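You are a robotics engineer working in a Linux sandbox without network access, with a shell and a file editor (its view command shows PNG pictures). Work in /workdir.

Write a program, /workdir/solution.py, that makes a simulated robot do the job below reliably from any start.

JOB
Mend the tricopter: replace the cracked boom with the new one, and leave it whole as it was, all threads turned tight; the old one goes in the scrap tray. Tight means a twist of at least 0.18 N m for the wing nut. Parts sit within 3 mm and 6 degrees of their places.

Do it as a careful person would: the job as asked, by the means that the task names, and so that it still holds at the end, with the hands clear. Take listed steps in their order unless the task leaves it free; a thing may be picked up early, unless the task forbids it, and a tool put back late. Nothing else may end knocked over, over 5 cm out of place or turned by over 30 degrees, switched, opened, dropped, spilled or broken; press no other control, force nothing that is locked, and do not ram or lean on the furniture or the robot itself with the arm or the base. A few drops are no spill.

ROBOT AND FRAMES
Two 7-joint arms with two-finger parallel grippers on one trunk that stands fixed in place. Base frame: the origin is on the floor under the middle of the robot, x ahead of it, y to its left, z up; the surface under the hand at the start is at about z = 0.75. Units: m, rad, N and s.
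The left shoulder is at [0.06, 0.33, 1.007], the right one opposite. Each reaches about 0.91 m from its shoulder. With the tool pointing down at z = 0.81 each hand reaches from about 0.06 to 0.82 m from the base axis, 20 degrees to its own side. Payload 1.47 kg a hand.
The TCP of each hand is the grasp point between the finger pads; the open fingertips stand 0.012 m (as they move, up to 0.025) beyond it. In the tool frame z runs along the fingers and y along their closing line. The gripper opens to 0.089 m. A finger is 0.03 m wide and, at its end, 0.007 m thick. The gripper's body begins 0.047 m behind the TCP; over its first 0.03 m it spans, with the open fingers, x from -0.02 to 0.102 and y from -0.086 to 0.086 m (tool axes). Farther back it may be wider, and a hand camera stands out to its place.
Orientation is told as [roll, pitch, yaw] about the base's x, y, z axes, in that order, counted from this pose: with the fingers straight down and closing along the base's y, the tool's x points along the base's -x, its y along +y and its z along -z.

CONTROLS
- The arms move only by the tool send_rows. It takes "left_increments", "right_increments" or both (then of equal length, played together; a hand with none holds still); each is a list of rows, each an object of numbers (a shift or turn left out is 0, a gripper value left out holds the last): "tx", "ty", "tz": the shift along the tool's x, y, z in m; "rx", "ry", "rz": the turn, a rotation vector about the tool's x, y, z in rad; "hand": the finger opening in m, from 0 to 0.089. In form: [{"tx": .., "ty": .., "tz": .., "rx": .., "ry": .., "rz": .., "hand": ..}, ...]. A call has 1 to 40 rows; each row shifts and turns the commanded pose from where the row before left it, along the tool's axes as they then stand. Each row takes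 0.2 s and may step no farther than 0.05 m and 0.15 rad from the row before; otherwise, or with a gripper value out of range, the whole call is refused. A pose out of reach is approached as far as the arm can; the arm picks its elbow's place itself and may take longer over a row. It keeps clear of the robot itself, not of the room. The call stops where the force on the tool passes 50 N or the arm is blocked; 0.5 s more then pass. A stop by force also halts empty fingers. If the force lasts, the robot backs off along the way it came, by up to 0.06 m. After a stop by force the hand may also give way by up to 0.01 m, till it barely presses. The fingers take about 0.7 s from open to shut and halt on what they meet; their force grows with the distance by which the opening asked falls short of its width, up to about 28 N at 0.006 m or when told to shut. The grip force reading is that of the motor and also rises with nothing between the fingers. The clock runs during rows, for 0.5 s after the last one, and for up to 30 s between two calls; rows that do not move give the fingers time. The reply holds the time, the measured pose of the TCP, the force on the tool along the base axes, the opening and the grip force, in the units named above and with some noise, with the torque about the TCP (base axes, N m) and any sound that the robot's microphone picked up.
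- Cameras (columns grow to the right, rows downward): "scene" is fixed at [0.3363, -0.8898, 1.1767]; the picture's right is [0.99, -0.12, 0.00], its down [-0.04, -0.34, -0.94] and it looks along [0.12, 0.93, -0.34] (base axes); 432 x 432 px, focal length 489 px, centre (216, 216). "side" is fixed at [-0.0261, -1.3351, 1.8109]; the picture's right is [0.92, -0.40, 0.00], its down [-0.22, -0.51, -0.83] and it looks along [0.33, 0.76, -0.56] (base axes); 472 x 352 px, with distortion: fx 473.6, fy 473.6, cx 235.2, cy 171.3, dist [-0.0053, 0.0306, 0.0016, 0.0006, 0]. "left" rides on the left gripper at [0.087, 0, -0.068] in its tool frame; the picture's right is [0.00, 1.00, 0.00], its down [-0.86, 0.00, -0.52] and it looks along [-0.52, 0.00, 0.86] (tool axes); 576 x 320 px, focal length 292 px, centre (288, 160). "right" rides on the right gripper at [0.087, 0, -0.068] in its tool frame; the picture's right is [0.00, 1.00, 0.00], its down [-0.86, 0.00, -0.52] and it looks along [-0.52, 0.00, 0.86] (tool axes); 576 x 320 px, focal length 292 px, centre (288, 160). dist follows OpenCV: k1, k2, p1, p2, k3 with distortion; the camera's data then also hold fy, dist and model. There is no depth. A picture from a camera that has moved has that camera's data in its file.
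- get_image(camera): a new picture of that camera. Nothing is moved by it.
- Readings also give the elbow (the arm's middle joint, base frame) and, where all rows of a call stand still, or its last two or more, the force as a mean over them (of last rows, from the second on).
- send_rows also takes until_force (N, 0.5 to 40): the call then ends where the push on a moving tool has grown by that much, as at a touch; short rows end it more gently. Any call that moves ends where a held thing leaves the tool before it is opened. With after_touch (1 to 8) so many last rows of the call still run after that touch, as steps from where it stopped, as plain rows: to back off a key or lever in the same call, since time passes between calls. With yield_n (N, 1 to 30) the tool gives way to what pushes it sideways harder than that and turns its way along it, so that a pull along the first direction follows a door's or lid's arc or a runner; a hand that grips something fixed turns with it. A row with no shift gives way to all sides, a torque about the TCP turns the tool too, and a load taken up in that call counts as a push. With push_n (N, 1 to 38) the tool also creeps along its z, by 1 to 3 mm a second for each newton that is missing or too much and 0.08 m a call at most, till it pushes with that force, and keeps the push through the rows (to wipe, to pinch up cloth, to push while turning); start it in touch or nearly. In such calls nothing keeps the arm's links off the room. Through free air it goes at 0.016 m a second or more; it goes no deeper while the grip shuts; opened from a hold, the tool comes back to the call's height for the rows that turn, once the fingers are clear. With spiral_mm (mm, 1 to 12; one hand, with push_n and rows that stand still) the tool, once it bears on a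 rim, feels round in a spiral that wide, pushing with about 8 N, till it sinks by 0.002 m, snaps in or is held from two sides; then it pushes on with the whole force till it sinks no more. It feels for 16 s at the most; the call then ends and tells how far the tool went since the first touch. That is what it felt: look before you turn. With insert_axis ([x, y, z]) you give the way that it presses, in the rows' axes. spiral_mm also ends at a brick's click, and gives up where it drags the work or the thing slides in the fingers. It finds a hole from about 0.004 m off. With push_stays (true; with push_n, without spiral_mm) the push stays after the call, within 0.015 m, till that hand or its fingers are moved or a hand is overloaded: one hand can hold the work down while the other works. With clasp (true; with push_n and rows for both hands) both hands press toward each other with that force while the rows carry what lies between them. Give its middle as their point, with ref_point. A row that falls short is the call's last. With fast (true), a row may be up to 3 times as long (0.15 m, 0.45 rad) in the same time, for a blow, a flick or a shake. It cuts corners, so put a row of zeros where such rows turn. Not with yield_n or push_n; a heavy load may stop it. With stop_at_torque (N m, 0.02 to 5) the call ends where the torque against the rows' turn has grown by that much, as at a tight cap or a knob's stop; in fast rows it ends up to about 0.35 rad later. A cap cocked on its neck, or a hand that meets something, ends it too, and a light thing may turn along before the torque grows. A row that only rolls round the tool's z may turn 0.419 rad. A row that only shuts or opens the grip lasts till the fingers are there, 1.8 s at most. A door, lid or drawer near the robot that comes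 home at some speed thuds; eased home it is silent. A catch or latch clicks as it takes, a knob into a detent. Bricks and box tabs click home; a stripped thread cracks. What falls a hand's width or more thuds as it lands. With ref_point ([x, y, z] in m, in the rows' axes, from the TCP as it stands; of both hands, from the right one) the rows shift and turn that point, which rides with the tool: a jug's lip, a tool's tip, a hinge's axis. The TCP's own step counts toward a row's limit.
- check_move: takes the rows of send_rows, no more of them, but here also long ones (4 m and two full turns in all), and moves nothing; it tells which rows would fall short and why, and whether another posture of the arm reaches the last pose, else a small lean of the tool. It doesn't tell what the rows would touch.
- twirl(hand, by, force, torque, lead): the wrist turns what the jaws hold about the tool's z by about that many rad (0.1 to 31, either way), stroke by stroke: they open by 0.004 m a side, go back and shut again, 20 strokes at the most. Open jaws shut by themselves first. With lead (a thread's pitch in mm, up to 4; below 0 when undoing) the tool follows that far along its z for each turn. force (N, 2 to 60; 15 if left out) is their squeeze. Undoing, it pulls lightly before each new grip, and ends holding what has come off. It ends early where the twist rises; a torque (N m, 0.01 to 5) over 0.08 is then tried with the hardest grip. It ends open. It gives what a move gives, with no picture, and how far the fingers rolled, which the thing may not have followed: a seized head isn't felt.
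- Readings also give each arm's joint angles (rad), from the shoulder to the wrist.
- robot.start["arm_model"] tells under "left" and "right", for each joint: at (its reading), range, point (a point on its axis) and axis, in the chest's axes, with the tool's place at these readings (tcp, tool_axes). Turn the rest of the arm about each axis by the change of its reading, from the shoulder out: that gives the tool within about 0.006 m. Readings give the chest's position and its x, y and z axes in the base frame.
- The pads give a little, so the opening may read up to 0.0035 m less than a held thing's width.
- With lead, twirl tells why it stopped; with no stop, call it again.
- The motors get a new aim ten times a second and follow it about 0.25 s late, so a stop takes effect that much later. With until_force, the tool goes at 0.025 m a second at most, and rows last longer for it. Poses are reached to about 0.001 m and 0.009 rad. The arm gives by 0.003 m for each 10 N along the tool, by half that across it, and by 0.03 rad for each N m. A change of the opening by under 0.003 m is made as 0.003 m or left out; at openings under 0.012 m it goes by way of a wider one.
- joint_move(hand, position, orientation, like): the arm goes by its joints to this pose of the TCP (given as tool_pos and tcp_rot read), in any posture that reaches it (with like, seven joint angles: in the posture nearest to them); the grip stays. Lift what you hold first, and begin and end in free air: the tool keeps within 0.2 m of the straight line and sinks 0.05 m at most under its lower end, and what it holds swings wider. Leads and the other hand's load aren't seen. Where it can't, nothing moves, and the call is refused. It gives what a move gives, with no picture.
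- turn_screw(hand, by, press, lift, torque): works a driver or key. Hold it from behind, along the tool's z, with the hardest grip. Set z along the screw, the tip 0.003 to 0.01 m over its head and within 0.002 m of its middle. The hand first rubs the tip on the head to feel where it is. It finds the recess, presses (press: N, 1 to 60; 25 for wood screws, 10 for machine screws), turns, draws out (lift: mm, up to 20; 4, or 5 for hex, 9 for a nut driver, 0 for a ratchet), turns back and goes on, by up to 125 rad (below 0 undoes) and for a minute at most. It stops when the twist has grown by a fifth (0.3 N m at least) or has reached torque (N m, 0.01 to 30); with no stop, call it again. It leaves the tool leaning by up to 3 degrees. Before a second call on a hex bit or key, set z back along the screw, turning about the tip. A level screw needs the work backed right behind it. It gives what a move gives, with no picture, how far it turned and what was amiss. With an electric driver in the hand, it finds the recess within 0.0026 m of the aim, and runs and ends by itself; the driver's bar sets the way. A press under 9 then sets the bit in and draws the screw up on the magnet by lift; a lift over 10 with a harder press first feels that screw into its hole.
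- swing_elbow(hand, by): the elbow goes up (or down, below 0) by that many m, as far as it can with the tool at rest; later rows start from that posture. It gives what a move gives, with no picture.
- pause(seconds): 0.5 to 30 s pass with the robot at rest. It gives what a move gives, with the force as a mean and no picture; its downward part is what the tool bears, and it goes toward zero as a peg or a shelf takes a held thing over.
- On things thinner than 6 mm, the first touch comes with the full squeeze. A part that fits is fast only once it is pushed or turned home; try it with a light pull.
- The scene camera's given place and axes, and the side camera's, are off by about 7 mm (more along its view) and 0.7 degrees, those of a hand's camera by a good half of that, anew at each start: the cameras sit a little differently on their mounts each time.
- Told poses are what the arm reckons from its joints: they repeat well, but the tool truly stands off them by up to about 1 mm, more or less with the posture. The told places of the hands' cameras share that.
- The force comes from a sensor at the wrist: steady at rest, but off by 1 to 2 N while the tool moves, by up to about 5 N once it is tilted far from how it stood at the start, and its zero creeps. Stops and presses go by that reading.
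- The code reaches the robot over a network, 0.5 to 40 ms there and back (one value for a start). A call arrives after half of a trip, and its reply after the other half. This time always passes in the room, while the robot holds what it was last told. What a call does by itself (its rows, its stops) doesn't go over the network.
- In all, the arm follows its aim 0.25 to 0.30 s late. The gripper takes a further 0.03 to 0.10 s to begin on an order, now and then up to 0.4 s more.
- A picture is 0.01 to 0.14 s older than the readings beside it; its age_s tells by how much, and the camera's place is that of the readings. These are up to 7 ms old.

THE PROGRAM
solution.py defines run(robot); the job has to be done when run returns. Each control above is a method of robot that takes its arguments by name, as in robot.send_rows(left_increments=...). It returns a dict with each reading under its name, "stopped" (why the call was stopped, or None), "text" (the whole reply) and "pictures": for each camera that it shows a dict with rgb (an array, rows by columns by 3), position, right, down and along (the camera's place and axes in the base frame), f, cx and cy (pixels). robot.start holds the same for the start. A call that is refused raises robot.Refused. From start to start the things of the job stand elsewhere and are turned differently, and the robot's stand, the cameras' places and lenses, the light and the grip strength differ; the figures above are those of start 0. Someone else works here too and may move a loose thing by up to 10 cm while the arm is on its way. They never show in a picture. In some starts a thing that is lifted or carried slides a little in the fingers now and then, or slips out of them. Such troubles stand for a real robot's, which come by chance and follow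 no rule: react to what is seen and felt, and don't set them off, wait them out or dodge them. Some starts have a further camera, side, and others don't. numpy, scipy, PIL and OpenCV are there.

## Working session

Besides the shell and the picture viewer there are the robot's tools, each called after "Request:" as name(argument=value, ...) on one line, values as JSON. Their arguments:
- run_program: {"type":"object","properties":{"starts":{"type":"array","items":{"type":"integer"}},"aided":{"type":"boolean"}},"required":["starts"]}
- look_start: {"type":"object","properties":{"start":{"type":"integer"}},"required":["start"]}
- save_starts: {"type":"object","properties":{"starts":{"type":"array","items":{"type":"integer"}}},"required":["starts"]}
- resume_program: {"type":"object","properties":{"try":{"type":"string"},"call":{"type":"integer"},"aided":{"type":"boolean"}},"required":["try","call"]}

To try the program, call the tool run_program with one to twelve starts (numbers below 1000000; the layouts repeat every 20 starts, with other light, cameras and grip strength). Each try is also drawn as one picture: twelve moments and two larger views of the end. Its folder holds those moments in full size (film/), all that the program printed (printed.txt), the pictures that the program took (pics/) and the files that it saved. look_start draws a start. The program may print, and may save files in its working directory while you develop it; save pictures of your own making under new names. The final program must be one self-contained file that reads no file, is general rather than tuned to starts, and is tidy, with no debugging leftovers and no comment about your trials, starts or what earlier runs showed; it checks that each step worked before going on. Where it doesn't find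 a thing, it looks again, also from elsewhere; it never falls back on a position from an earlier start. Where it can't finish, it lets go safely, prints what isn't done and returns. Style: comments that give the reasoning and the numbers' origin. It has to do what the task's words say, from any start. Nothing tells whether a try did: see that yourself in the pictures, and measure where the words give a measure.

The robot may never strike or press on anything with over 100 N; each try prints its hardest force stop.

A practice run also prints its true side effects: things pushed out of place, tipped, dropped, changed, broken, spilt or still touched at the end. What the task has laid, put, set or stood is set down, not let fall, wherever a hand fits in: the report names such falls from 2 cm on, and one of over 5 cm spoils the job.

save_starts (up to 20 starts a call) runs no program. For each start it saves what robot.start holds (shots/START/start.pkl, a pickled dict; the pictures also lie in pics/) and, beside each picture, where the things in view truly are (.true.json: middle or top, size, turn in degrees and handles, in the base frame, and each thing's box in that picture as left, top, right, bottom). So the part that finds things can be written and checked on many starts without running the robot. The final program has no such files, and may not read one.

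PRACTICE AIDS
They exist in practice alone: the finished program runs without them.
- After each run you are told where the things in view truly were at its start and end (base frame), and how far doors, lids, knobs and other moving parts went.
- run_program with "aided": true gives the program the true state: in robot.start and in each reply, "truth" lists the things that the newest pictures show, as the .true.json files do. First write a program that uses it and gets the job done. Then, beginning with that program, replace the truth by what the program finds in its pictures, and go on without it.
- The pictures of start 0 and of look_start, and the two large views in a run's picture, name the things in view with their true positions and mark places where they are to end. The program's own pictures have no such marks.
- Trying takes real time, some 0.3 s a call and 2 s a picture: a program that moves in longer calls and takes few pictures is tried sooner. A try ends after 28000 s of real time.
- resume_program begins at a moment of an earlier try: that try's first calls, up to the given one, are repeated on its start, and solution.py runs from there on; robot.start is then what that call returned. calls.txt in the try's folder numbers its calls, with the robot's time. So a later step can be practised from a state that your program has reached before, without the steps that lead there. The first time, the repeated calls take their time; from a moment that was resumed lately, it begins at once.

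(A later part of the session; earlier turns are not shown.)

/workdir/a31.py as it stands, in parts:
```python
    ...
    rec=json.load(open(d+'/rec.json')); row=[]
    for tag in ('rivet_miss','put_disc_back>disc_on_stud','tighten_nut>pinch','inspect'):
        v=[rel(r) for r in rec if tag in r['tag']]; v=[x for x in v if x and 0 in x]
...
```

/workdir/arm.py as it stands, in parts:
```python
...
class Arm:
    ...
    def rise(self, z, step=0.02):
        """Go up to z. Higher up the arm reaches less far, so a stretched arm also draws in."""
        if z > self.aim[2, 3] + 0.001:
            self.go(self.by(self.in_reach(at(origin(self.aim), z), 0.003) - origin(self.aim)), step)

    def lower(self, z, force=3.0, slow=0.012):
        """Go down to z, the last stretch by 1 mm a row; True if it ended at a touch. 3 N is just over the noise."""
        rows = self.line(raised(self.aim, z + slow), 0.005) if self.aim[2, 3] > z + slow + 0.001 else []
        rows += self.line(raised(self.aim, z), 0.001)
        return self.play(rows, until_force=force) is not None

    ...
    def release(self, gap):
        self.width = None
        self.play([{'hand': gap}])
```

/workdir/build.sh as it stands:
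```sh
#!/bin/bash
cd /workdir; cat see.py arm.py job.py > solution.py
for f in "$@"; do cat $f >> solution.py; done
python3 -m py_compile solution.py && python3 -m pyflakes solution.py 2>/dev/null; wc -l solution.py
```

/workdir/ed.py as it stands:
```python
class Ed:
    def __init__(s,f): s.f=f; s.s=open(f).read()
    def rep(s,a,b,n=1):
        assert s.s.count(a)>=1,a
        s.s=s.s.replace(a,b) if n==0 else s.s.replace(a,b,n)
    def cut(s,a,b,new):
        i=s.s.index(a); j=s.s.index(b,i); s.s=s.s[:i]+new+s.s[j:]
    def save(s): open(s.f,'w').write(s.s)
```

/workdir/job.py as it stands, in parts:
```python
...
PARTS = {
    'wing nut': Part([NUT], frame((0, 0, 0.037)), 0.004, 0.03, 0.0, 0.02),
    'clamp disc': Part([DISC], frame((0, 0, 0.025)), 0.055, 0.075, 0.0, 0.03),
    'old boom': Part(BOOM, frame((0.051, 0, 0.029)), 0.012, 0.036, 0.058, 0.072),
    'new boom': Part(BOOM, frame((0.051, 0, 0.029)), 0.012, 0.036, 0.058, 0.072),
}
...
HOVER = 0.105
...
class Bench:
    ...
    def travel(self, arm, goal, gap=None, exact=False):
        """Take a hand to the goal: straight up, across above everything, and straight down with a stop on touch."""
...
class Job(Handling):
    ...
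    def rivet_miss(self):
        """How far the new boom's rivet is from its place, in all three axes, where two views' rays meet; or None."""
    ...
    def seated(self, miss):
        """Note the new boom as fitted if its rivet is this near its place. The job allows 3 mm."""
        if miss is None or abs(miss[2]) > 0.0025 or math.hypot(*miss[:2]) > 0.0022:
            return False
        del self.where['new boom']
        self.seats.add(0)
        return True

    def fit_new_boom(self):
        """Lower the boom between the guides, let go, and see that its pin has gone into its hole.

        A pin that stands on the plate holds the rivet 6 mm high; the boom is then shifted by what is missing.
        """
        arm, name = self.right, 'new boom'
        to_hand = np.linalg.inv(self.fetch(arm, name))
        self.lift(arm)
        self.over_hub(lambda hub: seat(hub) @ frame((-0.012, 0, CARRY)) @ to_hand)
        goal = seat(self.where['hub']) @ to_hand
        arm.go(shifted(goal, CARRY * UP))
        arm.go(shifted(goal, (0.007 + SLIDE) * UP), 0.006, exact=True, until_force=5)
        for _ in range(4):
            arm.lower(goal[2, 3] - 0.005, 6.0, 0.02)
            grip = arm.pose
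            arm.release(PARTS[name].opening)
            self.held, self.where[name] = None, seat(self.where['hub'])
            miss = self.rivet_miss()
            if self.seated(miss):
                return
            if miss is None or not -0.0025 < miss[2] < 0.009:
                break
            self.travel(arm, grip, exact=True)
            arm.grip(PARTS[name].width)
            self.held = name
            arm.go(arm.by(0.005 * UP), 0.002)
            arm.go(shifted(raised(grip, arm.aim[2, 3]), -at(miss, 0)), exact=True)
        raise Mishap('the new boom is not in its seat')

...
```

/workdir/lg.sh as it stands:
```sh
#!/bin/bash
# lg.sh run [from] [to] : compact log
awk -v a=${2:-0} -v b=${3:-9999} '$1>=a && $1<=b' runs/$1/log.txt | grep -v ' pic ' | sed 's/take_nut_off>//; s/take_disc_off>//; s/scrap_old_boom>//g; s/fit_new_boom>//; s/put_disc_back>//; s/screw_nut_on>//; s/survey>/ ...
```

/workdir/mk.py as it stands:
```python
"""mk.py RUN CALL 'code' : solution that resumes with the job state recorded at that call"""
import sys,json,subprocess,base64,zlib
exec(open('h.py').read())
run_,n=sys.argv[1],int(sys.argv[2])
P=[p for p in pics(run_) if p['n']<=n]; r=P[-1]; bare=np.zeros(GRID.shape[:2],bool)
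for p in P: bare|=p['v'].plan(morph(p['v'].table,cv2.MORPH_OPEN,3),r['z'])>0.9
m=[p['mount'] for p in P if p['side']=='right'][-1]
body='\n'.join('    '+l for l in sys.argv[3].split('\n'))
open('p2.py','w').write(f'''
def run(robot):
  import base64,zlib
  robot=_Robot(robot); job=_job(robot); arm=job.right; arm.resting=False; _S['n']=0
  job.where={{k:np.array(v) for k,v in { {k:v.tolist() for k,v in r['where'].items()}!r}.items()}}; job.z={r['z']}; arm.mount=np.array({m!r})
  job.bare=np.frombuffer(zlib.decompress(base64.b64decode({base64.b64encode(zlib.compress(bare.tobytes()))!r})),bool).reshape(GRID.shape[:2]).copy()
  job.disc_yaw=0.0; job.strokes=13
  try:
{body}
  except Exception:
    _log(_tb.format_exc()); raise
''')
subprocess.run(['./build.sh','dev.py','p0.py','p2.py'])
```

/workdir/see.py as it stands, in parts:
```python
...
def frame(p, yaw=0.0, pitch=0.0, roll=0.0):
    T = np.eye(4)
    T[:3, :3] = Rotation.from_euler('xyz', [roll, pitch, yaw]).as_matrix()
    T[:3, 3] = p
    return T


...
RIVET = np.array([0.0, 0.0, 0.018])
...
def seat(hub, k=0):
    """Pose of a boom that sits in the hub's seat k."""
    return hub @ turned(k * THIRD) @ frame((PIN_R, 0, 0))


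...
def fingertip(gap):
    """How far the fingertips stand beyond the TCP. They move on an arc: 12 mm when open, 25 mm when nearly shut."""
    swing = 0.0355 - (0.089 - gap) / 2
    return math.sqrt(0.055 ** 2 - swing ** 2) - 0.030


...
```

View /workdir/v/q1.png

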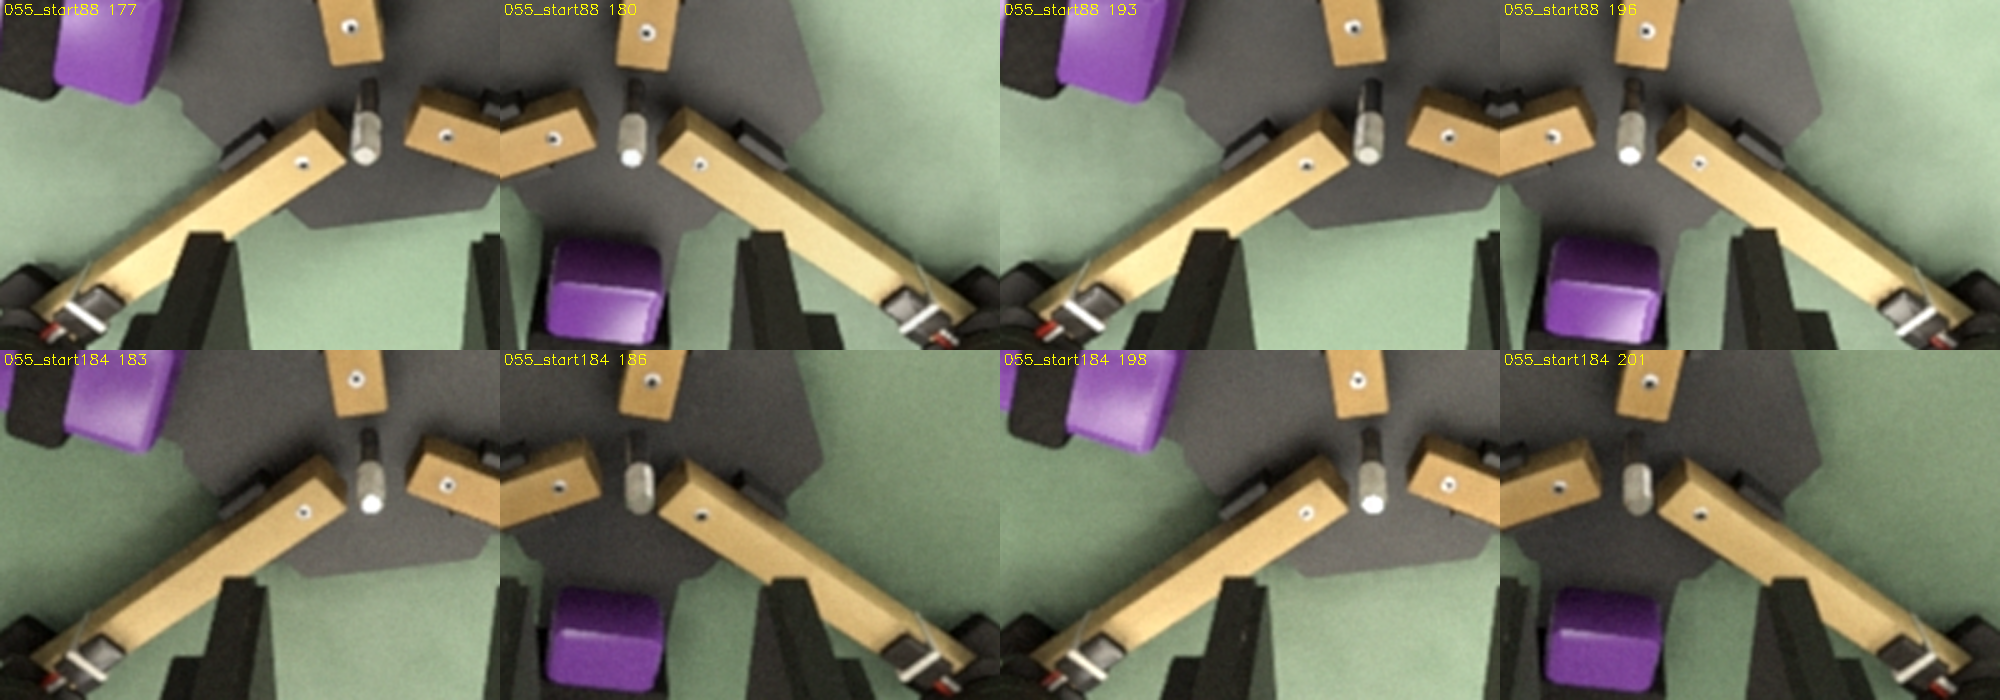

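```bash
cd /workdir && for d in runs/05[0-35]_*; do echo -n "$(basename $d): "; grep 'rivet miss' $d/log.txt | sed 's/.*rivet miss//; s/ //g' | tr '\n' ' ' | cut -c1-230; echo; done; cat p0.py
```

```text
050_start62: [-0.3,-0.4,-0.9] 

050_start63: [-0.4,-0.4,-0.4] 

050_start64: 
050_start65: [-0.3,-0.9,-0.8] 

050_start66: [-0.4,-0.2,-0.3] 

050_start68: [0.0,-2.4,4.0] [0.4,0.9,4.9] [-0.2,0.4,4.7] [0.2,0.0,4.5] [0.1,-1.5,3.5] [-0.4,-0.4,-0.5] 

050_start69: [0.0,-0.3,-0.5] 

050_start70: [-0.5,-0.7,-0.9] 

050_start71: [0.2,-1.5,3.6] [-0.2,-0.3,-0.4] [-0.2,-0.3,-0.4] [-0.2,-0.3,-0.3] 

050_start72: [0.5,-1.5,3.9] [-0.1,-0.2,4.0] [0.0,-0.1,3.9] [-0.0,-0.0,4.1] [0.0,-0.6,-0.2] 

050_start73: [-0.3,-0.0,3.6] [0.8,0.1,5.0] [0.1,0.4,4.4] [-0.0,-0.4,3.7] [0.0,-0.1,-0.5] 

050_start74: [-0.7,-0.5,-0.6] 

052_start110: 
052_start126: 
052_start147: 
052_start16: 
052_start7: 
052_start71: 
053_start64: [-0.3,-0.3,-0.6] 

053_start72: [0.1,-1.0,-0.2] 

053_start75: [-0.2,0.2,4.8] [-0.4,-0.1,-0.1] 

053_start76: [-0.6,-0.1,-0.7] 

053_start77: [0.1,-0.9,-0.4] 

053_start78: [-0.6,0.6,0.2] 

053_start79: [-0.2,-0.5,-0.8] 

053_start80: [-0.6,0.0,-0.4] 

053_start81: [-0.5,-0.6,-1.0] 

053_start82: [-0.3,-0.4,-0.9] 

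053_start83: [-0.6,-0.7,-0.8] 

053_start84: [-0.4,0.1,-0.4] 

055_start181: [-1.1,-1.5,3.4] [-0.3,-0.6,3.2] [-0.3,-0.3,-0.8] 

055_start184: [1.5,-0.1,5.5] [0.3,0.3,4.8] [0.1,0.0,4.4] [0.1,-0.1,4.2] [-0.2,-0.4,3.7] [-0.1,-0.4,4.0] [-0.3,0.1,4.1] [0.1,-0.5,4.3] [-0.5,-0.0,3.5] [-0.0,-0.2,4.3] [-0.1,-0.2,4.2] [-0.5,-0.2,3.4] [0.1,-0.3,4.3] [-0.4,-0.0,3.8] [0.4,-0.1,4.7] 

055_start190: [-0.2,-0.3,-0.4] 

055_start85: [-0.6,-0.3,3.4] [-0.3,-0.1,-0.5] 

055_start86: [-0.2,-0.3,-0.0] 

055_start87: [-0.3,-0.4,-0.2] 

055_start88: [-0.2,-0.3,3.6] [0.2,-0.2,4.2] [0.4,-0.3,4.3] [-0.0,-0.1,4.2] [-0.0,-0.4,-0.6] 

055_start91: [-0.5,-0.3,-0.2] 

055_start92: [-0.5,-0.5,-0.1] 

055_start94: [-0.5,-0.5,-0.6] 

055_start96: [-0.8,-0.7,-0.7] 

055_start98: [-0.2,0.4,0.1] 

def _job(robot):
    job=Job.__new__(Job); job.where={}; job.z=0.75; _S['job']=job; job.robot=robot; job.held=None; job.seats={0,1,2}
    job.bare=np.zeros(GRID.shape[:2],bool); job.disc_wrist=0.0; job.zero=job.slack=None; job.give=np.array([-0.0002,0,-0.00055])
    st=robot.start
    if 'arm_model' not in st: st['arm_model']={s:{'point':[np.array([0.06,y,0])]} for s,y in (('left',0.33),('right',-0.33))}
    job.right=Arm(robot,'right'); job.left=Arm(robot,'left'); job.left.resting=True; job.arms=(job.right,job.left)
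    return job
```

```bash
cd /workdir && grep -n "def fingertip" -A5 see.py; sed -n 132,146p see.py; python3 mk.py 055_start88 180 "
T=seat(job.where['hub'])
job.travel(arm, T@frame((0.015,0,HOVER)), 0.0, exact=True)
arm.lower(job.z+0.018+fingertip(0)-0.003, 3.0, 0.012)
_log('expected', job.z+0.018+fingertip(0))
for i in range(10):
    arm.play(arm.line(arm.by(-0.001*UP),0.001)+[{}]*3)
    if arm.force[2]>25: break
arm.rise(job.z+HOVER)
arm.release(0.036)
job.rivet_miss()
"
```

```text
206:def fingertip(gap):
207-    """How far the fingertips stand beyond the TCP. They move on an arc: 12 mm when open, 25 mm when nearly shut."""
208-    swing = 0.0355 - (0.089 - gap) / 2
209-    return math.sqrt(0.055 ** 2 - swing ** 2) - 0.030
210-
211-
# ================================================================ the parts
# The numbers here are the kit's dimensions. A part is a few convex pieces, each given by its corners in the part's
# own frame, whose origin lies in the plane that the part stands on.

# The hub is a dark hexagonal plate with the stud in its middle and guide walls round three seats. Its x axis runs
# along the cracked boom's seat; the purple battery sticks out 60 degrees clockwise of that.
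DISC_Z, NUT_Z, STUD_Z = 0.018, 0.030, 0.038         # undersides of the fitted disc and nut, and the stud's top
PITCH = 0.001                                       # of the M6 stud
PIN_R = 0.021                                       # from the stud to each boom's pin
PLATE = drum(0.050, (0.0, 0.006), 6, phase=math.pi / 6)
BATTERY = place(turned(-THIRD / 2), box((0.046, 0.1), (-0.02, 0.02), (0.0, 0.032)))
BATTERY_TOP = place(turned(-THIRD / 2), box(np.arange(0.05, 0.1, 0.004), (-0.01, 0, 0.01), (0.028,)))
GUIDES = [place(turned(k * THIRD), box((0.012, 0.05), (-0.01, 0.01), (0.0, 0.013))) for k in range(3)]
HUB = [PLATE, BATTERY, drum(0.004, (0.0, STUD_Z), 8), *GUIDES]

2345 solution.py
```

Request:
resume_program(try="055_start88", call=180, aided=true)

```text
start 88: the program ran to its end; ended at 319 s after 21 calls; force stops 0; side effects: none; picture: runs/056_start88/film.png
truly, at the start (base frame, m): tricopter hub middle [0.553, -0.086, 0.769], turned -63.0 degrees; boom middle [0.555, -0.423, 0.774], turned 5.0 degrees; boom middle [0.65, -0.036, 0.774], turned 27.0 degrees; boom middle [0.512, -0.03, 0.774], turned 147.0 degrees; clamp disc middle [0.579, -0.073, 0.774], turned -63.0 degrees; wing nut middle [0.579, -0.073, 0.791], turned -63.0 degrees; cracked boom middle [0.576, -0.152, 0.774], turned -93.0 degrees; tri scrap top [0.646, 0.136, 0.754], turned -90.0 degrees; scrap tray middle [0.646, 0.136, 0.765], turned -90.0 degrees
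truly, at the end (base frame, m): tricopter hub middle [0.558, -0.088, 0.769], turned -62.0 degrees; boom middle [0.58, -0.153, 0.774], turned -93.0 degrees; boom middle [0.654, -0.036, 0.774], turned 29.0 degrees; boom middle [0.516, -0.031, 0.774], turned 147.0 degrees; clamp disc middle [0.656, -0.299, 0.756], turned -86.0 degrees; wing nut middle [0.486, -0.271, 0.761], turned 9.0 degrees; cracked boom middle [0.65, 0.138, 0.778], turned 91.0 degrees; tri scrap top [0.646, 0.136, 0.754], turned -90.0 degrees; scrap tray middle [0.646, 0.136, 0.765], turned -90.0 degrees; leaflet middle [0.903, 0.008, 0.883], turned -89.0 degrees
```

```bash
cd /workdir && W=200 ./lg.sh 056_start88
```

```text
 1 288 r 7 p [0.5822,-0.1081,0.8548] y -1.613 q7 -1.089 F [-0.6,0.1,0.4] T -0.01 g 0.0 
 3 294 r 24 p [0.5828,-0.1087,0.7919] y -1.616 q7 -1.089 F [-0.5,-0.4,0.8] T 0.0 g 0.0 STOP stopped in row 23 (right hand): the forc
 3 294 expected 0.7919
 4 295 r 5 p [0.5829,-0.1086,0.7918] y -1.616 q7 -1.089 F [-0.59,-0.39,2.9] T -0.01 g 0.0 
 5 297 r 5 p [0.5829,-0.1086,0.7918] y -1.616 q7 -1.089 F [-1.36,-0.78,5.23] T 0.0 g 0.0 
 6 298 r 5 p [0.5829,-0.1086,0.7918] y -1.616 q7 -1.089 F [-0.76,-0.06,6.13] T -0.02 g 0.0 
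 7 300 r 5 p [0.5829,-0.1086,0.7917] y -1.616 q7 -1.087 F [-3.06,-1.47,8.68] T -0.03 g 0.0 
 8 302 r 5 p [0.5829,-0.1086,0.7917] y -1.616 q7 -1.087 F [-2.6,-0.79,9.75] T -0.04 g 0.0 
 9 303 r 5 p [0.583,-0.1086,0.7917] y -1.616 q7 -1.087 F [-4.94,-2.31,12.34] T -0.03 g 0.0 
 10 305 r 5 p [0.5829,-0.1086,0.7917] y -1.616 q7 -1.086 F [-4.44,-1.51,13.32] T -0.06 g 0.0 
 11 306 r 5 p [0.5829,-0.1086,0.7917] y -1.616 q7 -1.086 F [-5.22,-1.85,15.06] T -0.04 g 0.0 
 12 308 r 5 p [0.583,-0.1086,0.7917] y -1.616 q7 -1.087 F [-6.16,-2.32,16.89] T -0.05 g 0.0 
 13 309 r 5 p [0.583,-0.1085,0.7917] y -1.616 q7 -1.086 F [-7.08,-2.74,18.68] T -0.08 g 0.0 
 14 311 r 4 p [0.5824,-0.1092,0.8542] y -1.616 q7 -1.094 F [-0.1,-0.4,0.6] T -0.01 g 0.0 
 15 312 r 1 p [0.5825,-0.109,0.8545] y -1.616 q7 -1.094 F [-0.4,-0.32,0.75] T -0.01 g 0.0359 
 16 314 r rivet_miss>over_hub 7 p [0.5836,-0.0727,0.8548] y -0.71 q7 -1.874 F [-0.5,-0.3,0.5] T 0.0 g 0.0359 
 18 315 hub [ 0.584 -0.0731 0.7496] -92.2 err [-0.2 1. ] -0.2 tilt 0 z [0.75,0.788]
 19 318 r rivet_miss>over_hub 13 p [0.5832,-0.0732,0.8548] y -2.508 q7 -0.188 F [-0.3,0.0,0.6] T 0.0 g 0.0359 
 21 319 hub [ 0.5843 -0.0731 0.7496] -92.1 err [0. 0.9] -0.1 tilt 0 z [0.75,0.788]
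 21 319 rivet miss [-0.4,-0.5,-0.6]
```

```bash
cd /workdir && cp job.py job_v11.py && python3 - <<'E'
from ed import Ed
e=Ed('job.py')
e.rep('''    def fit_new_boom(self):
        """Lower the boom between the guides, let go, and see that its pin has gone into its hole.

        A pin that stands on the plate holds the rivet 6 mm high; the boom is then shifted by what is missing.
        """
''','''    def press_boom_home(self):
        """Press on the stick with the shut fingers, which are 30 mm wide: from the rivet outward, clear of the stud."""
        arm = self.right
        self.travel(arm, seat(self.where['hub']) @ frame((0.015, 0, HOVER)), 0.0, exact=True)
        arm.lower(self.z + RIVET[2] + fingertip(0.0) - 0.006, 8.0, 0.016)
        arm.rise(self.z + HOVER)
        arm.release(PARTS['new boom'].opening)

    def fit_new_boom(self):
        """Lower the boom between the guides, let go, and see that its pin has gone into its hole.

        A pin that stands on the plate holds the rivet 6 mm high, and one on the hole's rim a little less. The boom
        is too light to slide in from there by itself, so it is pressed; failing that, it is shifted by what is missing.
        """
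''')
e.rep('''            miss = self.rivet_miss()
            if self.seated(miss):
                return
''','''            miss = self.rivet_miss()
            if miss is not None and 0.0025 < miss[2] < 0.009 and math.hypot(*miss[:2]) < 0.003:
                self.press_boom_home()
                miss = self.rivet_miss()
            if self.seated(miss):
                return
''')
e.save()
E
awk 'length>120' job.py
for r in 050_start68 050_start72 050_start73 055_start181; do grep 'rivet miss' runs/$r/log.txt | head -2; done
python3 mk.py 055_start184 169 "
job.press_boom_home()
job.rivet_miss()
"
```

```text
209   345   rivet miss [0.0, -2.4, 4.0]
226   368   rivet miss [0.4, 0.9, 4.9]
221   356   rivet miss [0.5, -1.5, 3.9]
237   379   rivet miss [-0.1, -0.2, 4.0]
223   313   rivet miss [-0.3, -0.0, 3.6]
241   335   rivet miss [0.8, 0.1, 5.0]
179   281   rivet miss [-1.1, -1.5, 3.4]
195   304   rivet miss [-0.3, -0.6, 3.2]
2349 solution.py
```

Request:
resume_program(try="055_start184", call=169, aided=true)

```text
start 184: the program ran to its end; ended at 278 s after 11 calls; force stops 0; side effects: none; picture: runs/057_start184/film.png
truly, at the start (base frame, m): tricopter hub middle [0.543, -0.132, 0.769], turned -144.0 degrees; boom middle [0.673, -0.412, 0.774], turned 113.0 degrees; boom middle [0.608, -0.22, 0.774], turned -54.0 degrees; boom middle [0.593, -0.083, 0.774], turned 66.0 degrees; clamp disc middle [0.561, -0.156, 0.774], turned -144.0 degrees; wing nut middle [0.561, -0.156, 0.791], turned -144.0 degrees; cracked boom middle [0.482, -0.164, 0.774], turned -174.0 degrees; tri scrap top [0.525, 0.119, 0.754], turned -92.0 degrees; scrap tray middle [0.525, 0.119, 0.765], turned -92.0 degrees
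truly, at the end (base frame, m): tricopter hub middle [0.546, -0.135, 0.769], turned -142.0 degrees; boom middle [0.487, -0.169, 0.777], turned -172.0 degrees; boom middle [0.611, -0.222, 0.774], turned -54.0 degrees; boom middle [0.594, -0.085, 0.774], turned 67.0 degrees; clamp disc middle [0.386, -0.294, 0.756], turned -144.0 degrees; wing nut middle [0.461, -0.351, 0.761], turned 177.0 degrees; cracked boom middle [0.526, 0.119, 0.778], turned -92.0 degrees; tri scrap top [0.526, 0.119, 0.754], turned -92.0 degrees; scrap tray middle [0.526, 0.119, 0.765], turned -92.0 degrees; leaflet middle [0.843, -0.032, 0.883], turned -99.0 degrees
```

```bash
cd /workdir && W=200 ./lg.sh 057_start184; python3 mk.py 050_start72 221 "
job.press_boom_home()
job.rivet_miss()
"
```

```text
 1 263 r press_boom_home 7 p [0.5269,-0.1637,0.8548] y -2.998 q7 0.241 F [0.4,0.0,-0.1] T -0.01 g 0.0 
 3 269 r press_boom_home 28 p [0.5275,-0.1632,0.7965] y -3.002 q7 0.271 F [0.1,-0.3,0.4] T -0.01 g 0.0 STOP stopped in row 23 (right hand): the forc
 4 270 r press_boom_home 3 p [0.5267,-0.1641,0.8544] y -3.002 q7 0.244 F [0.2,-0.2,-0.4] T -0.01 g 0.0 
 5 271 r press_boom_home 1 p [0.5275,-0.1633,0.8545] y -3.002 q7 0.244 F [0.09,-0.09,-0.22] T -0.01 g 0.0359 
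 6 273 r rivet_miss>over_hub 7 p [0.5626,-0.1588,0.8538] y -2.1 q7 -0.627 F [0.1,-0.3,-0.1] T -0.01 g 0.0359 
 8 274 hub [ 0.5637 -0.1585 0.7495] -172.1 err [-0.6 -0. ] -0.1 tilt 0 z [0.75,0.788]
 9 277 r rivet_miss>over_hub 13 p [0.5636,-0.1589,0.8537] y 2.382 q7 1.094 F [0.3,-0.1,0.0] T -0.02 g 0.0359 
 11 278 hub [ 0.5637 -0.1588 0.7495] -172.1 err [-0.6 -0.4] -0.1 tilt 0 z [0.75,0.788]
 11 278 rivet miss [1.4,-0.2,5.5]
2349 solution.py
```

Request:
resume_program(try="050_start72", call=221, aided=true)

```text
start 72: the program ran to its end; ended at 375 s after 11 calls; force stops 0; side effects: none; picture: runs/058_start72/film.png
truly, at the start (base frame, m): tricopter hub middle [0.578, -0.093, 0.769], turned -28.0 degrees; boom middle [0.379, -0.285, 0.774], turned -21.0 degrees; boom middle [0.629, 0.003, 0.774], turned 62.0 degrees; boom middle [0.512, -0.07, 0.774], turned -178.0 degrees; clamp disc middle [0.592, -0.067, 0.774], turned -28.0 degrees; wing nut middle [0.592, -0.067, 0.791], turned -28.0 degrees; cracked boom middle [0.634, -0.134, 0.774], turned -58.0 degrees; tri scrap top [0.453, 0.18, 0.754], turned -95.0 degrees; scrap tray middle [0.453, 0.18, 0.765], turned -95.0 degrees
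truly, at the end (base frame, m): tricopter hub middle [0.578, -0.094, 0.769], turned -27.0 degrees; boom middle [0.635, -0.134, 0.774], turned -57.0 degrees; boom middle [0.627, 0.003, 0.774], turned 63.0 degrees; boom middle [0.511, -0.071, 0.774], turned -178.0 degrees; clamp disc middle [0.55, -0.335, 0.756], turned -30.0 degrees; wing nut middle [0.594, -0.23, 0.757], turned 52.0 degrees; cracked boom middle [0.453, 0.18, 0.778], turned -95.0 degrees; tri scrap top [0.453, 0.18, 0.754], turned -95.0 degrees; leaflet middle [0.84, -0.045, 0.883], turned -92.0 degrees; scrap tray middle [0.453, 0.18, 0.765], turned -95.0 degrees
```

```bash
cd /workdir && W=200 ./lg.sh 058_start72 | grep -v over_hub; python3 mk.py 055_start184 186 "
job.press_boom_home()
job.rivet_miss()
"
```

```text
 1 358 r press_boom_home 7 p [0.6101,-0.0963,0.8549] y -0.991 q7 -1.747 F [-0.1,0.3,0.3] T 0.01 g 0.0 
 3 366 r press_boom_home 28 p [0.6108,-0.0971,0.7922] y -0.995 q7 -1.742 F [-0.2,-0.2,0.7] T 0.0 g 0.0 STOP stopped in row 28 (right hand): the forc
 4 367 r press_boom_home 4 p [0.6098,-0.098,0.8549] y -0.995 q7 -1.738 F [-0.4,0.2,0.1] T -0.02 g 0.0 
 5 368 r press_boom_home 1 p [0.61,-0.0979,0.8552] y -0.995 q7 -1.738 F [-0.18,0.17,-0.01] T 0.0 g 0.036 
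 8 371 hub [ 0.5908 -0.0672 0.7501] -57.1 err [-0.7 0.3] -0.1 tilt 0 z [0.75,0.788]
 11 375 hub [ 0.5911 -0.067 0.7501] -57.0 err [-0.4 0.5] -0.0 tilt 0 z [0.75,0.788]
 11 375 rivet miss [0.0,-0.7,-0.1]
2349 solution.py
```

Request:
resume_program(try="055_start184", call=186, aided=true)

```text
start 184: the program ran to its end; ended at 300 s after 11 calls; force stops 0; side effects: none; picture: runs/059_start184/film.png
truly, at the start (base frame, m): tricopter hub middle [0.543, -0.132, 0.769], turned -144.0 degrees; boom middle [0.673, -0.412, 0.774], turned 113.0 degrees; boom middle [0.608, -0.22, 0.774], turned -54.0 degrees; boom middle [0.593, -0.083, 0.774], turned 66.0 degrees; clamp disc middle [0.561, -0.156, 0.774], turned -144.0 degrees; wing nut middle [0.561, -0.156, 0.791], turned -144.0 degrees; cracked boom middle [0.482, -0.164, 0.774], turned -174.0 degrees; tri scrap top [0.525, 0.119, 0.754], turned -92.0 degrees; scrap tray middle [0.525, 0.119, 0.765], turned -92.0 degrees
truly, at the end (base frame, m): tricopter hub middle [0.546, -0.135, 0.769], turned -142.0 degrees; boom middle [0.486, -0.169, 0.774], turned -172.0 degrees; boom middle [0.611, -0.222, 0.774], turned -54.0 degrees; boom middle [0.594, -0.085, 0.774], turned 68.0 degrees; clamp disc middle [0.386, -0.294, 0.756], turned -144.0 degrees; wing nut middle [0.461, -0.351, 0.761], turned 177.0 degrees; cracked boom middle [0.526, 0.119, 0.778], turned -92.0 degrees; tri scrap top [0.526, 0.119, 0.754], turned -92.0 degrees; scrap tray middle [0.526, 0.119, 0.765], turned -92.0 degrees; leaflet middle [0.843, -0.032, 0.883], turned -99.0 degrees
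```

```bash
cd /workdir && W=200 ./lg.sh 059_start184 | grep -v over_hub; python3 mk.py 050_start68 209 "
job.press_boom_home()
job.rivet_miss()
"
```

```text
 1 285 r press_boom_home 7 p [0.5277,-0.1635,0.8548] y -3.007 q7 0.236 F [0.0,-0.2,-0.3] T -0.02 g 0.0 
 3 291 r press_boom_home 28 p [0.5279,-0.1632,0.7949] y -3.006 q7 0.253 F [0.1,-0.2,-0.2] T -0.01 g 0.0 STOP stopped in row 23 (right hand): the forc
 4 292 r press_boom_home 3 p [0.5272,-0.1636,0.8549] y -3.006 q7 0.236 F [0.0,-0.3,-0.4] T -0.02 g 0.0 
 5 294 r press_boom_home 1 p [0.5272,-0.1636,0.8549] y -3.006 q7 0.236 F [0.08,-0.15,-0.38] T -0.02 g 0.0359 
 8 296 hub [ 0.5641 -0.1582 0.7495] -172.0 err [-0.2 0.2] -0.0 tilt 0 z [0.75,0.788]
 11 300 hub [ 0.5636 -0.1584 0.7495] -172.2 err [-0.7 0. ] -0.2 tilt 0 z [0.75,0.788]
 11 300 rivet miss [-0.1,-0.3,-0.2]
2349 solution.py
```

Request:
resume_program(try="050_start68", call=209, aided=true)

```text
start 68: the program ran to its end; ended at 363 s after 11 calls; force stops 0; side effects: none; picture: runs/060_start68/film.png
truly, at the start (base frame, m): tricopter hub middle [0.553, -0.086, 0.769], turned -63.0 degrees; boom middle [0.555, -0.423, 0.774], turned 5.0 degrees; boom middle [0.65, -0.036, 0.774], turned 27.0 degrees; boom middle [0.512, -0.03, 0.774], turned 147.0 degrees; clamp disc middle [0.579, -0.073, 0.774], turned -63.0 degrees; wing nut middle [0.579, -0.073, 0.791], turned -63.0 degrees; cracked boom middle [0.576, -0.152, 0.774], turned -93.0 degrees; tri scrap top [0.646, 0.136, 0.754], turned -90.0 degrees; scrap tray middle [0.646, 0.136, 0.765], turned -90.0 degrees
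truly, at the end (base frame, m): tricopter hub middle [0.553, -0.087, 0.769], turned -63.0 degrees; boom middle [0.575, -0.153, 0.774], turned -93.0 degrees; boom middle [0.649, -0.036, 0.774], turned 28.0 degrees; boom middle [0.512, -0.03, 0.774], turned 147.0 degrees; clamp disc middle [0.661, -0.3, 0.756], turned -87.0 degrees; wing nut middle [0.45, -0.251, 0.761], turned 12.0 degrees; cracked boom middle [0.643, 0.128, 0.778], turned 90.0 degrees; tri scrap top [0.646, 0.136, 0.754], turned -90.0 degrees; scrap tray middle [0.646, 0.136, 0.765], turned -90.0 degrees; leaflet middle [0.903, 0.008, 0.883], turned -89.0 degrees
```

```bash
cd /workdir && W=200 ./lg.sh 060_start68 | grep -v over_hub
```

```text
 1 347 r press_boom_home 7 p [0.5777,-0.109,0.8557] y -1.632 q7 -1.093 F [-0.9,-0.4,0.5] T -0.02 g 0.0 
 3 354 r press_boom_home 27 p [0.5783,-0.109,0.7926] y -1.634 q7 -1.086 F [-0.8,-0.3,1.1] T 0.01 g 0.0 STOP stopped in row 27 (right hand): the forc
 4 355 r press_boom_home 4 p [0.5777,-0.1088,0.8548] y -1.634 q7 -1.087 F [-0.6,-0.1,0.2] T 0.0 g 0.0 
 5 356 r press_boom_home 1 p [0.5777,-0.1088,0.8548] y -1.634 q7 -1.087 F [-0.69,-0.1,0.37] T -0.01 g 0.0361 
 8 359 hub [ 0.5797 -0.0735 0.7503] -93.2 err [0.2 0. ] -0.2 tilt 0 z [0.75,0.788]
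 11 363 hub [ 0.5795 -0.0732 0.7503] -93.1 err [-0. 0.3] -0.1 tilt 0 z [0.75,0.788]
 11 363 rivet miss [-0.2,-1.0,-0.4]
```

```bash
cd /workdir && python3 - <<'E'
from ed import Ed
e=Ed('job.py')
e.rep('''        """Press on the stick with the shut fingers, which are 30 mm wide: from the rivet outward, clear of the stud."""
''','''        """Press on the stick with the shut fingers, which are 30 mm wide: from the rivet outward, clear of the stud.

        The aim lies 8 mm too low, as arm and pads give about 7 mm under these 12 N.
        """
''')
e.rep("fingertip(0.0) - 0.006, 8.0, 0.016)","fingertip(0.0) - 0.008, 12.0, 0.018)")
e.save()
E
awk 'length>120' see.py arm.py job.py; ./build.sh dev.py
```

```text
2331 solution.py
```

Request:
run_program(starts=[88,184,181,85,68,72,73,75], aided=true)

```text
start 88: the program ran to its end; ended at 546 s after 364 calls; force stops 0; side effects: none; picture: runs/061_start88/film.png
truly, at the start (base frame, m): tricopter hub middle [0.553, -0.086, 0.769], turned -63.0 degrees; boom middle [0.555, -0.423, 0.774], turned 5.0 degrees; boom middle [0.65, -0.036, 0.774], turned 27.0 degrees; boom middle [0.512, -0.03, 0.774], turned 147.0 degrees; clamp disc middle [0.579, -0.073, 0.774], turned -63.0 degrees; wing nut middle [0.579, -0.073, 0.791], turned -63.0 degrees; cracked boom middle [0.576, -0.152, 0.774], turned -93.0 degrees; tri scrap top [0.646, 0.136, 0.754], turned -90.0 degrees; scrap tray middle [0.646, 0.136, 0.765], turned -90.0 degrees
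truly, at the end (base frame, m): tricopter hub middle [0.558, -0.08, 0.769], turned -63.0 degrees; boom middle [0.58, -0.146, 0.774], turned -93.0 degrees; boom middle [0.655, -0.03, 0.774], turned 28.0 degrees; boom middle [0.517, -0.024, 0.774], turned 148.0 degrees; clamp disc middle [0.584, -0.066, 0.774], turned -61.0 degrees; wing nut middle [0.584, -0.067, 0.791], turned 80.0 degrees; cracked boom middle [0.649, 0.137, 0.778], turned 91.0 degrees; tri scrap top [0.646, 0.136, 0.754], turned -90.0 degrees
The wing nut is tightened to 0.36 N m.
The booms stand straight within 1.1 degrees.
The tricopter is mended.

start 184: the program ran to its end; ended at 531 s after 363 calls; force stops 0; side effects: none; picture: runs/061_start184/film.png
truly, at the start (base frame, m): tricopter hub middle [0.543, -0.132, 0.769], turned -144.0 degrees; boom middle [0.673, -0.412, 0.774], turned 113.0 degrees; boom middle [0.608, -0.22, 0.774], turned -54.0 degrees; boom middle [0.593, -0.083, 0.774], turned 66.0 degrees; clamp disc middle [0.561, -0.156, 0.774], turned -144.0 degrees; wing nut middle [0.561, -0.156, 0.791], turned -144.0 degrees; cracked boom middle [0.482, -0.164, 0.774], turned -174.0 degrees; tri scrap top [0.525, 0.119, 0.754], turned -92.0 degrees; scrap tray middle [0.525, 0.119, 0.765], turned -92.0 degrees
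truly, at the end (base frame, m): tricopter hub middle [0.547, -0.133, 0.769], turned -143.0 degrees; boom middle [0.485, -0.165, 0.774], turned -174.0 degrees; boom middle [0.611, -0.222, 0.774], turned -55.0 degrees; boom middle [0.597, -0.085, 0.774], turned 66.0 degrees; clamp disc middle [0.564, -0.156, 0.774], turned -146.0 degrees; wing nut middle [0.565, -0.157, 0.791], turned -98.0 degrees; cracked boom middle [0.526, 0.119, 0.778], turned -91.0 degrees; tri scrap top [0.526, 0.119, 0.754], turned -92.0 degrees; receiver card middle [0.552, -0.735, 0.775], turned 180.0 degrees
The wing nut is tightened to 0.30 N m.
The booms stand straight within 1.6 degrees.
The tricopter is mended.

start 181: the program ran to its end; ended at 568 s after 388 calls; force stops 0; side effects: none; picture: runs/061_start181/film.png
truly, at the start (base frame, m): tricopter hub middle [0.65, -0.199, 0.769], turned -99.0 degrees; boom middle [0.684, -0.387, 0.774], turned -161.0 degrees; boom middle [0.757, -0.216, 0.774], turned -9.0 degrees; boom middle [0.651, -0.129, 0.774], turned 111.0 degrees; clamp disc middle [0.679, -0.203, 0.774], turned -99.0 degrees; wing nut middle [0.679, -0.203, 0.791], turned -99.0 degrees; cracked boom middle [0.629, -0.265, 0.774], turned -129.0 degrees; tri scrap top [0.68, 0.148, 0.754], turned -101.0 degrees; scrap tray middle [0.68, 0.148, 0.765], turned -101.0 degrees
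truly, at the end (base frame, m): tricopter hub middle [0.65, -0.199, 0.769], turned -100.0 degrees; boom middle [0.629, -0.266, 0.774], turned -129.0 degrees; boom middle [0.758, -0.217, 0.774], turned -9.0 degrees; boom middle [0.652, -0.13, 0.774], turned 110.0 degrees; clamp disc middle [0.68, -0.205, 0.774], turned -100.0 degrees; wing nut middle [0.679, -0.205, 0.791], turned -115.0 degrees; cracked boom middle [0.675, 0.147, 0.778], turned 79.0 degrees; tri scrap top [0.68, 0.148, 0.754], turned -101.0 degrees
Trying again: the part slipped out of the fingers
The wing nut is tightened to 0.39 N m.
The booms stand straight within 1.6 degrees.
The tricopter is mended.

start 85: the program ran to its end; ended at 548 s after 374 calls; force stops 0; side effects: none; picture: runs/061_start85/film.png
truly, at the start (base frame, m): tricopter hub middle [0.428, -0.039, 0.769], turned -90.0 degrees; boom middle [0.591, -0.405, 0.774], turned -139.0 degrees; boom middle [0.537, -0.039, 0.774], turned 0.0 degrees; boom middle [0.417, 0.03, 0.774], turned 120.0 degrees; clamp disc middle [0.457, -0.039, 0.774], turned -90.0 degrees; wing nut middle [0.457, -0.039, 0.791], turned -90.0 degrees; cracked boom middle [0.417, -0.108, 0.774], turned -120.0 degrees; tri scrap top [0.617, 0.16, 0.754], turned 137.0 degrees; scrap tray middle [0.617, 0.16, 0.765], turned 137.0 degrees
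truly, at the end (base frame, m): tricopter hub middle [0.433, -0.038, 0.769], turned -90.0 degrees; boom middle [0.423, -0.106, 0.774], turned -120.0 degrees; boom middle [0.542, -0.037, 0.774], turned 0.0 degrees; boom middle [0.422, 0.031, 0.774], turned 121.0 degrees; clamp disc middle [0.462, -0.037, 0.774], turned -89.0 degrees; wing nut middle [0.462, -0.037, 0.791], turned -86.0 degrees; cracked boom middle [0.619, 0.157, 0.778], turned 137.0 degrees; tri scrap top [0.617, 0.16, 0.754], turned 137.0 degrees; receiver card middle [0.602, -0.635, 0.775], turned 180.0 degrees; receiver card middle [0.602, -0.673, 0.775], turned 180.0 degrees; receiver card middle [0.602, -0.711, 0.775], turned 180.0 degrees
The wing nut is tightened to 0.36 N m.
The booms stand straight within 1.2 degrees.
The tricopter is mended.

start 68: the program ran to its end; ended at 522 s after 349 calls; force stops 0; side effects: none; picture: runs/061_start68/film.png
truly, at the start (base frame, m): tricopter hub middle [0.553, -0.086, 0.769], turned -63.0 degrees; boom middle [0.555, -0.423, 0.774], turned 5.0 degrees; boom middle [0.65, -0.036, 0.774], turned 27.0 degrees; boom middle [0.512, -0.03, 0.774], turned 147.0 degrees; clamp disc middle [0.579, -0.073, 0.774], turned -63.0 degrees; wing nut middle [0.579, -0.073, 0.791], turned -63.0 degrees; cracked boom middle [0.576, -0.152, 0.774], turned -93.0 degrees; tri scrap top [0.646, 0.136, 0.754], turned -90.0 degrees; scrap tray middle [0.646, 0.136, 0.765], turned -90.0 degrees
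truly, at the end (base frame, m): tricopter hub middle [0.555, -0.09, 0.769], turned -63.0 degrees; boom middle [0.577, -0.155, 0.774], turned -93.0 degrees; boom middle [0.652, -0.04, 0.774], turned 27.0 degrees; boom middle [0.515, -0.032, 0.774], turned 146.0 degrees; clamp disc middle [0.58, -0.076, 0.774], turned -60.0 degrees; wing nut middle [0.581, -0.076, 0.791], turned 83.0 degrees; cracked boom middle [0.643, 0.131, 0.778], turned 90.0 degrees; tri scrap top [0.646, 0.136, 0.754], turned -90.0 degrees
The wing nut is tightened to 0.34 N m.
The booms stand straight within 0.3 degrees.
The tricopter is mended.

start 72: the program ran to its end; ended at 560 s after 369 calls; force stops 0; side effects: none; picture: runs/061_start72/film.png
truly, at the start (base frame, m): tricopter hub middle [0.578, -0.093, 0.769], turned -28.0 degrees; boom middle [0.379, -0.285, 0.774], turned -21.0 degrees; boom middle [0.629, 0.003, 0.774], turned 62.0 degrees; boom middle [0.512, -0.07, 0.774], turned -178.0 degrees; clamp disc middle [0.592, -0.067, 0.774], turned -28.0 degrees; wing nut middle [0.592, -0.067, 0.791], turned -28.0 degrees; cracked boom middle [0.634, -0.134, 0.774], turned -58.0 degrees; tri scrap top [0.453, 0.18, 0.754], turned -95.0 degrees; scrap tray middle [0.453, 0.18, 0.765], turned -95.0 degrees
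truly, at the end (base frame, m): tricopter hub middle [0.579, -0.089, 0.769], turned -29.0 degrees; boom middle [0.635, -0.132, 0.774], turned -58.0 degrees; boom middle [0.63, 0.006, 0.774], turned 62.0 degrees; boom middle [0.513, -0.066, 0.774], turned -178.0 degrees; clamp disc middle [0.592, -0.064, 0.774], turned -28.0 degrees; wing nut middle [0.593, -0.064, 0.791], turned 83.0 degrees; cracked boom middle [0.453, 0.178, 0.778], turned -95.0 degrees; tri scrap top [0.453, 0.18, 0.754], turned -95.0 degrees; receiver card middle [0.552, -0.685, 0.775], turned 180.0 degrees; receiver card middle [0.552, -0.723, 0.775], turned 180.0 degrees; receiver card middle [0.552, -0.761, 0.775], turned 180.0 degrees
Trying again: the part slipped out of the fingers
The wing nut is tightened to 0.32 N m.
The booms stand straight within 0.8 degrees.
The tricopter is mended.

start 73: the program ran to its end; ended at 555 s after 424 calls; force stops 0; side effects: none; picture: runs/061_start73/film.png
truly, at the start (base frame, m): tricopter hub middle [0.399, -0.08, 0.769], turned -110.0 degrees; boom middle [0.664, -0.027, 0.774], turned 157.0 degrees; boom middle [0.501, -0.118, 0.774], turned -20.0 degrees; boom middle [0.413, -0.012, 0.774], turned 100.0 degrees; clamp disc middle [0.427, -0.091, 0.774], turned -110.0 degrees; wing nut middle [0.427, -0.091, 0.791], turned -110.0 degrees; cracked boom middle [0.366, -0.141, 0.774], turned -140.0 degrees; tri scrap top [0.637, 0.197, 0.754], turned -66.0 degrees; scrap tray middle [0.637, 0.197, 0.765], turned -66.0 degrees
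truly, at the end (base frame, m): tricopter hub middle [0.401, -0.079, 0.769], turned -110.0 degrees; boom middle [0.368, -0.14, 0.774], turned -139.0 degrees; boom middle [0.504, -0.115, 0.774], turned -19.0 degrees; boom middle [0.415, -0.01, 0.774], turned 100.0 degrees; clamp disc middle [0.429, -0.088, 0.774], turned -110.0 degrees; wing nut middle [0.429, -0.088, 0.791], turned -99.0 degrees; cracked boom middle [0.638, 0.197, 0.778], turned 113.0 degrees; tri scrap top [0.637, 0.197, 0.754], turned -66.0 degrees; receiver card middle [0.552, -0.585, 0.775], turned 180.0 degrees; receiver card middle [0.552, -0.623, 0.775], turned 180.0 degrees; receiver card middle [0.552, -0.661, 0.775], turned 180.0 degrees; card holder middle [0.552, -0.665, 0.757], turned -90.0 degrees; timer cover middle [0.649, -0.645, 0.769], turned -87.0 degrees
The wing nut is tightened to 0.47 N m.
The booms stand straight within 0.4 degrees.
The tricopter is mended.

start 75: the program ran to its end; ended at 535 s after 347 calls; force stops 0; side effects: none; picture: runs/061_start75/film.png
truly, at the start (base frame, m): tricopter hub middle [0.487, -0.14, 0.769], turned -29.0 degrees; boom middle [0.681, -0.014, 0.774], turned 31.0 degrees; boom middle [0.541, -0.045, 0.774], turned 61.0 degrees; boom middle [0.422, -0.115, 0.774], turned -179.0 degrees; clamp disc middle [0.502, -0.115, 0.774], turned -30.0 degrees; wing nut middle [0.502, -0.114, 0.791], turned -29.0 degrees; cracked boom middle [0.542, -0.183, 0.774], turned -59.0 degrees; tri scrap top [0.476, 0.176, 0.754], turned -119.0 degrees; scrap tray middle [0.476, 0.176, 0.765], turned -119.0 degrees
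truly, at the end (base frame, m): tricopter hub middle [0.489, -0.137, 0.769], turned -29.0 degrees; boom middle [0.544, -0.18, 0.774], turned -59.0 degrees; boom middle [0.541, -0.042, 0.774], turned 62.0 degrees; boom middle [0.424, -0.114, 0.774], turned -178.0 degrees; clamp disc middle [0.503, -0.112, 0.774], turned -26.0 degrees; wing nut middle [0.503, -0.112, 0.791], turned 90.0 degrees; cracked boom middle [0.476, 0.175, 0.778], turned -119.0 degrees; tri scrap top [0.476, 0.176, 0.754], turned -119.0 degrees; receiver card middle [0.552, -0.585, 0.775], turned 180.0 degrees; receiver card middle [0.552, -0.623, 0.775], turned 180.0 degrees; receiver card middle [0.552, -0.661, 0.775], turned 180.0 degrees; card holder middle [0.552, -0.665, 0.757], turned -90.0 degrees; timer cover middle [0.649, -0.645, 0.769], turned -87.0 degrees
The wing nut is tightened to 0.30 N m.
The booms stand straight within 1.0 degrees.
The tricopter is mended.
```

```bash
cd /workdir && for d in runs/061_*; do echo -n "$(basename $d): "; grep 'rivet miss' $d/log.txt | sed 's/.*rivet miss//; s/ //g' | tr '\n' ' ' | cut -c1-230; echo; done; grep tightening_stroke runs/061_start73/log.txt | tail -14 | sed 's/tighten_nut>//' | cut -c1-190; grep 'clamp disc\|square_disc' runs/061_start75/log.txt | tail -8 | cut -c1-200
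```

```text
061_start181: [-0.6,-0.6,-0.9] 

061_start184: [-0.2,-0.3,-0.4] 

061_start68: [-0.1,-1.0,-0.5] 

061_start72: [-0.4,-0.3,0.1] 

061_start73: [-0.5,0.0,-0.4] 

061_start75: [-0.3,-0.6,-0.1] 

061_start85: [-0.8,-1.0,-0.7] 

061_start88: [-0.2,-0.2,-0.5] 

387   512 r tightening_stroke 2 p [0.4275, -0.0878, 0.816] y 2.956 q7 0.731 F [-3.0, -0.4, 20.1] T 0.01 g 0.004 
388   513 r tightening_stroke 2 p [0.4275, -0.0876, 0.8159] y 2.686 q7 0.99 F [-2.0, -0.3, 18.8] T 0.02 g 0.004 
389   514 r tightening_stroke 2 p [0.4277, -0.0876, 0.8157] y 2.424 q7 1.234 F [-2.5, 0.6, 18.8] T -0.01 g 0.004 
390   515 r tightening_stroke 2 p [0.4278, -0.0875, 0.8157] y 2.159 q7 1.496 F [-2.0, 1.0, 18.3] T 0.07 g 0.004 
391   516 r tightening_stroke 2 p [0.4278, -0.0874, 0.8156] y 1.953 q7 1.702 F [-0.7, 2.2, 17.9] T 0.14 g 0.004 
392   517 r tightening_stroke 1 p [0.4279, -0.0874, 0.8156] y 1.817 q7 1.838 F [-0.8, 2.8, 18.3] T 0.21 g 0.004 
393   518 r tightening_stroke 1 p [0.428, -0.0874, 0.8156] y 1.747 q7 1.906 F [-0.6, 2.3, 17.9] T 0.25 g 0.004 
394   519 r tightening_stroke 1 p [0.428, -0.0874, 0.8156] y 1.695 q7 1.955 F [-0.1, 2.1, 18.1] T 0.24 g 0.004 
395   519 r tightening_stroke 1 p [0.4279, -0.0876, 0.8154] y 1.644 q7 1.998 F [-0.4, 1.4, 18.3] T 0.17 g 0.004 
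396   520 r tightening_stroke 1 p [0.428, -0.0877, 0.8154] y 1.532 q7 2.101 F [0.2, 2.4, 16.9] T 0.14 g 0.004 
397   521 r tightening_stroke 1 p [0.4281, -0.0877, 0.8154] y 1.4 q7 2.234 F [0.5, 2.5, 17.7] T 0.46 g 0.0043 
398   522 r tightening_stroke 1 p [0.428, -0.0877, 0.8154] y 1.403 q7 2.232 F [0.9, 2.0, 16.7] T 0.04 g 0.004 
399   524 r tightening_stroke>leave_nut 3 p [0.4286, -0.088, 0.817] y 1.405 q7 2.238 F [-0.6, 0.0, 0.1] T -0.01 g 0.004 
400   526 r tightening_stroke>leave_nut 1 p [0.4286, -0.088, 0.817] y 1.405 q7 2.238 F [-0.51, 0.02, -0.47] T -0.01 g 0.045 
276   448 r square_disc 1 p [0.5029, -0.1113, 0.7934] y -2.766 q7 -0.003 F [0.08, -0.15, 0.5] T 0.0 g 0.0752 
277   450 r square_disc>disc_on_stud>over_stud>over_hub 5 p [0.5026, -0.1113, 0.8554] y -2.766 q7 0.031 F [0.2, 0.2, 0.9] T -0.01 g 0.0752 
278   450 r square_disc>disc_on_stud>over_stud>over_hub 1 p [0.5039, -0.1117, 0.8552] y -2.688 q7 -0.047 F [0.2, 0.0, 0.6] T 0.0 g 0.0752 
279   450 pic square_disc>disc_on_stud>over_stud>over_hub
279   450   spy clamp disc None truth [ 0.502 -0.112  0.774] tilt 0 z [0.768, 0.78]
280   452 r square_disc>disc_on_stud>over_stud>over_hub 6 p [0.5036, -0.1117, 0.8545] y 2.796 q7 0.735 F [0.1, -0.3, 0.6] T 0.0 g 0.0752 
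282   453 pic square_disc>disc_on_stud>over_stud>over_hub
282   453   spy clamp disc (array([ 0.5029, -0.1116,  0.7684]), -146.1, np.float64(1.0)) err [0.9 0.4] -0.1 tilt 0 z [0.768, 0.78]
```

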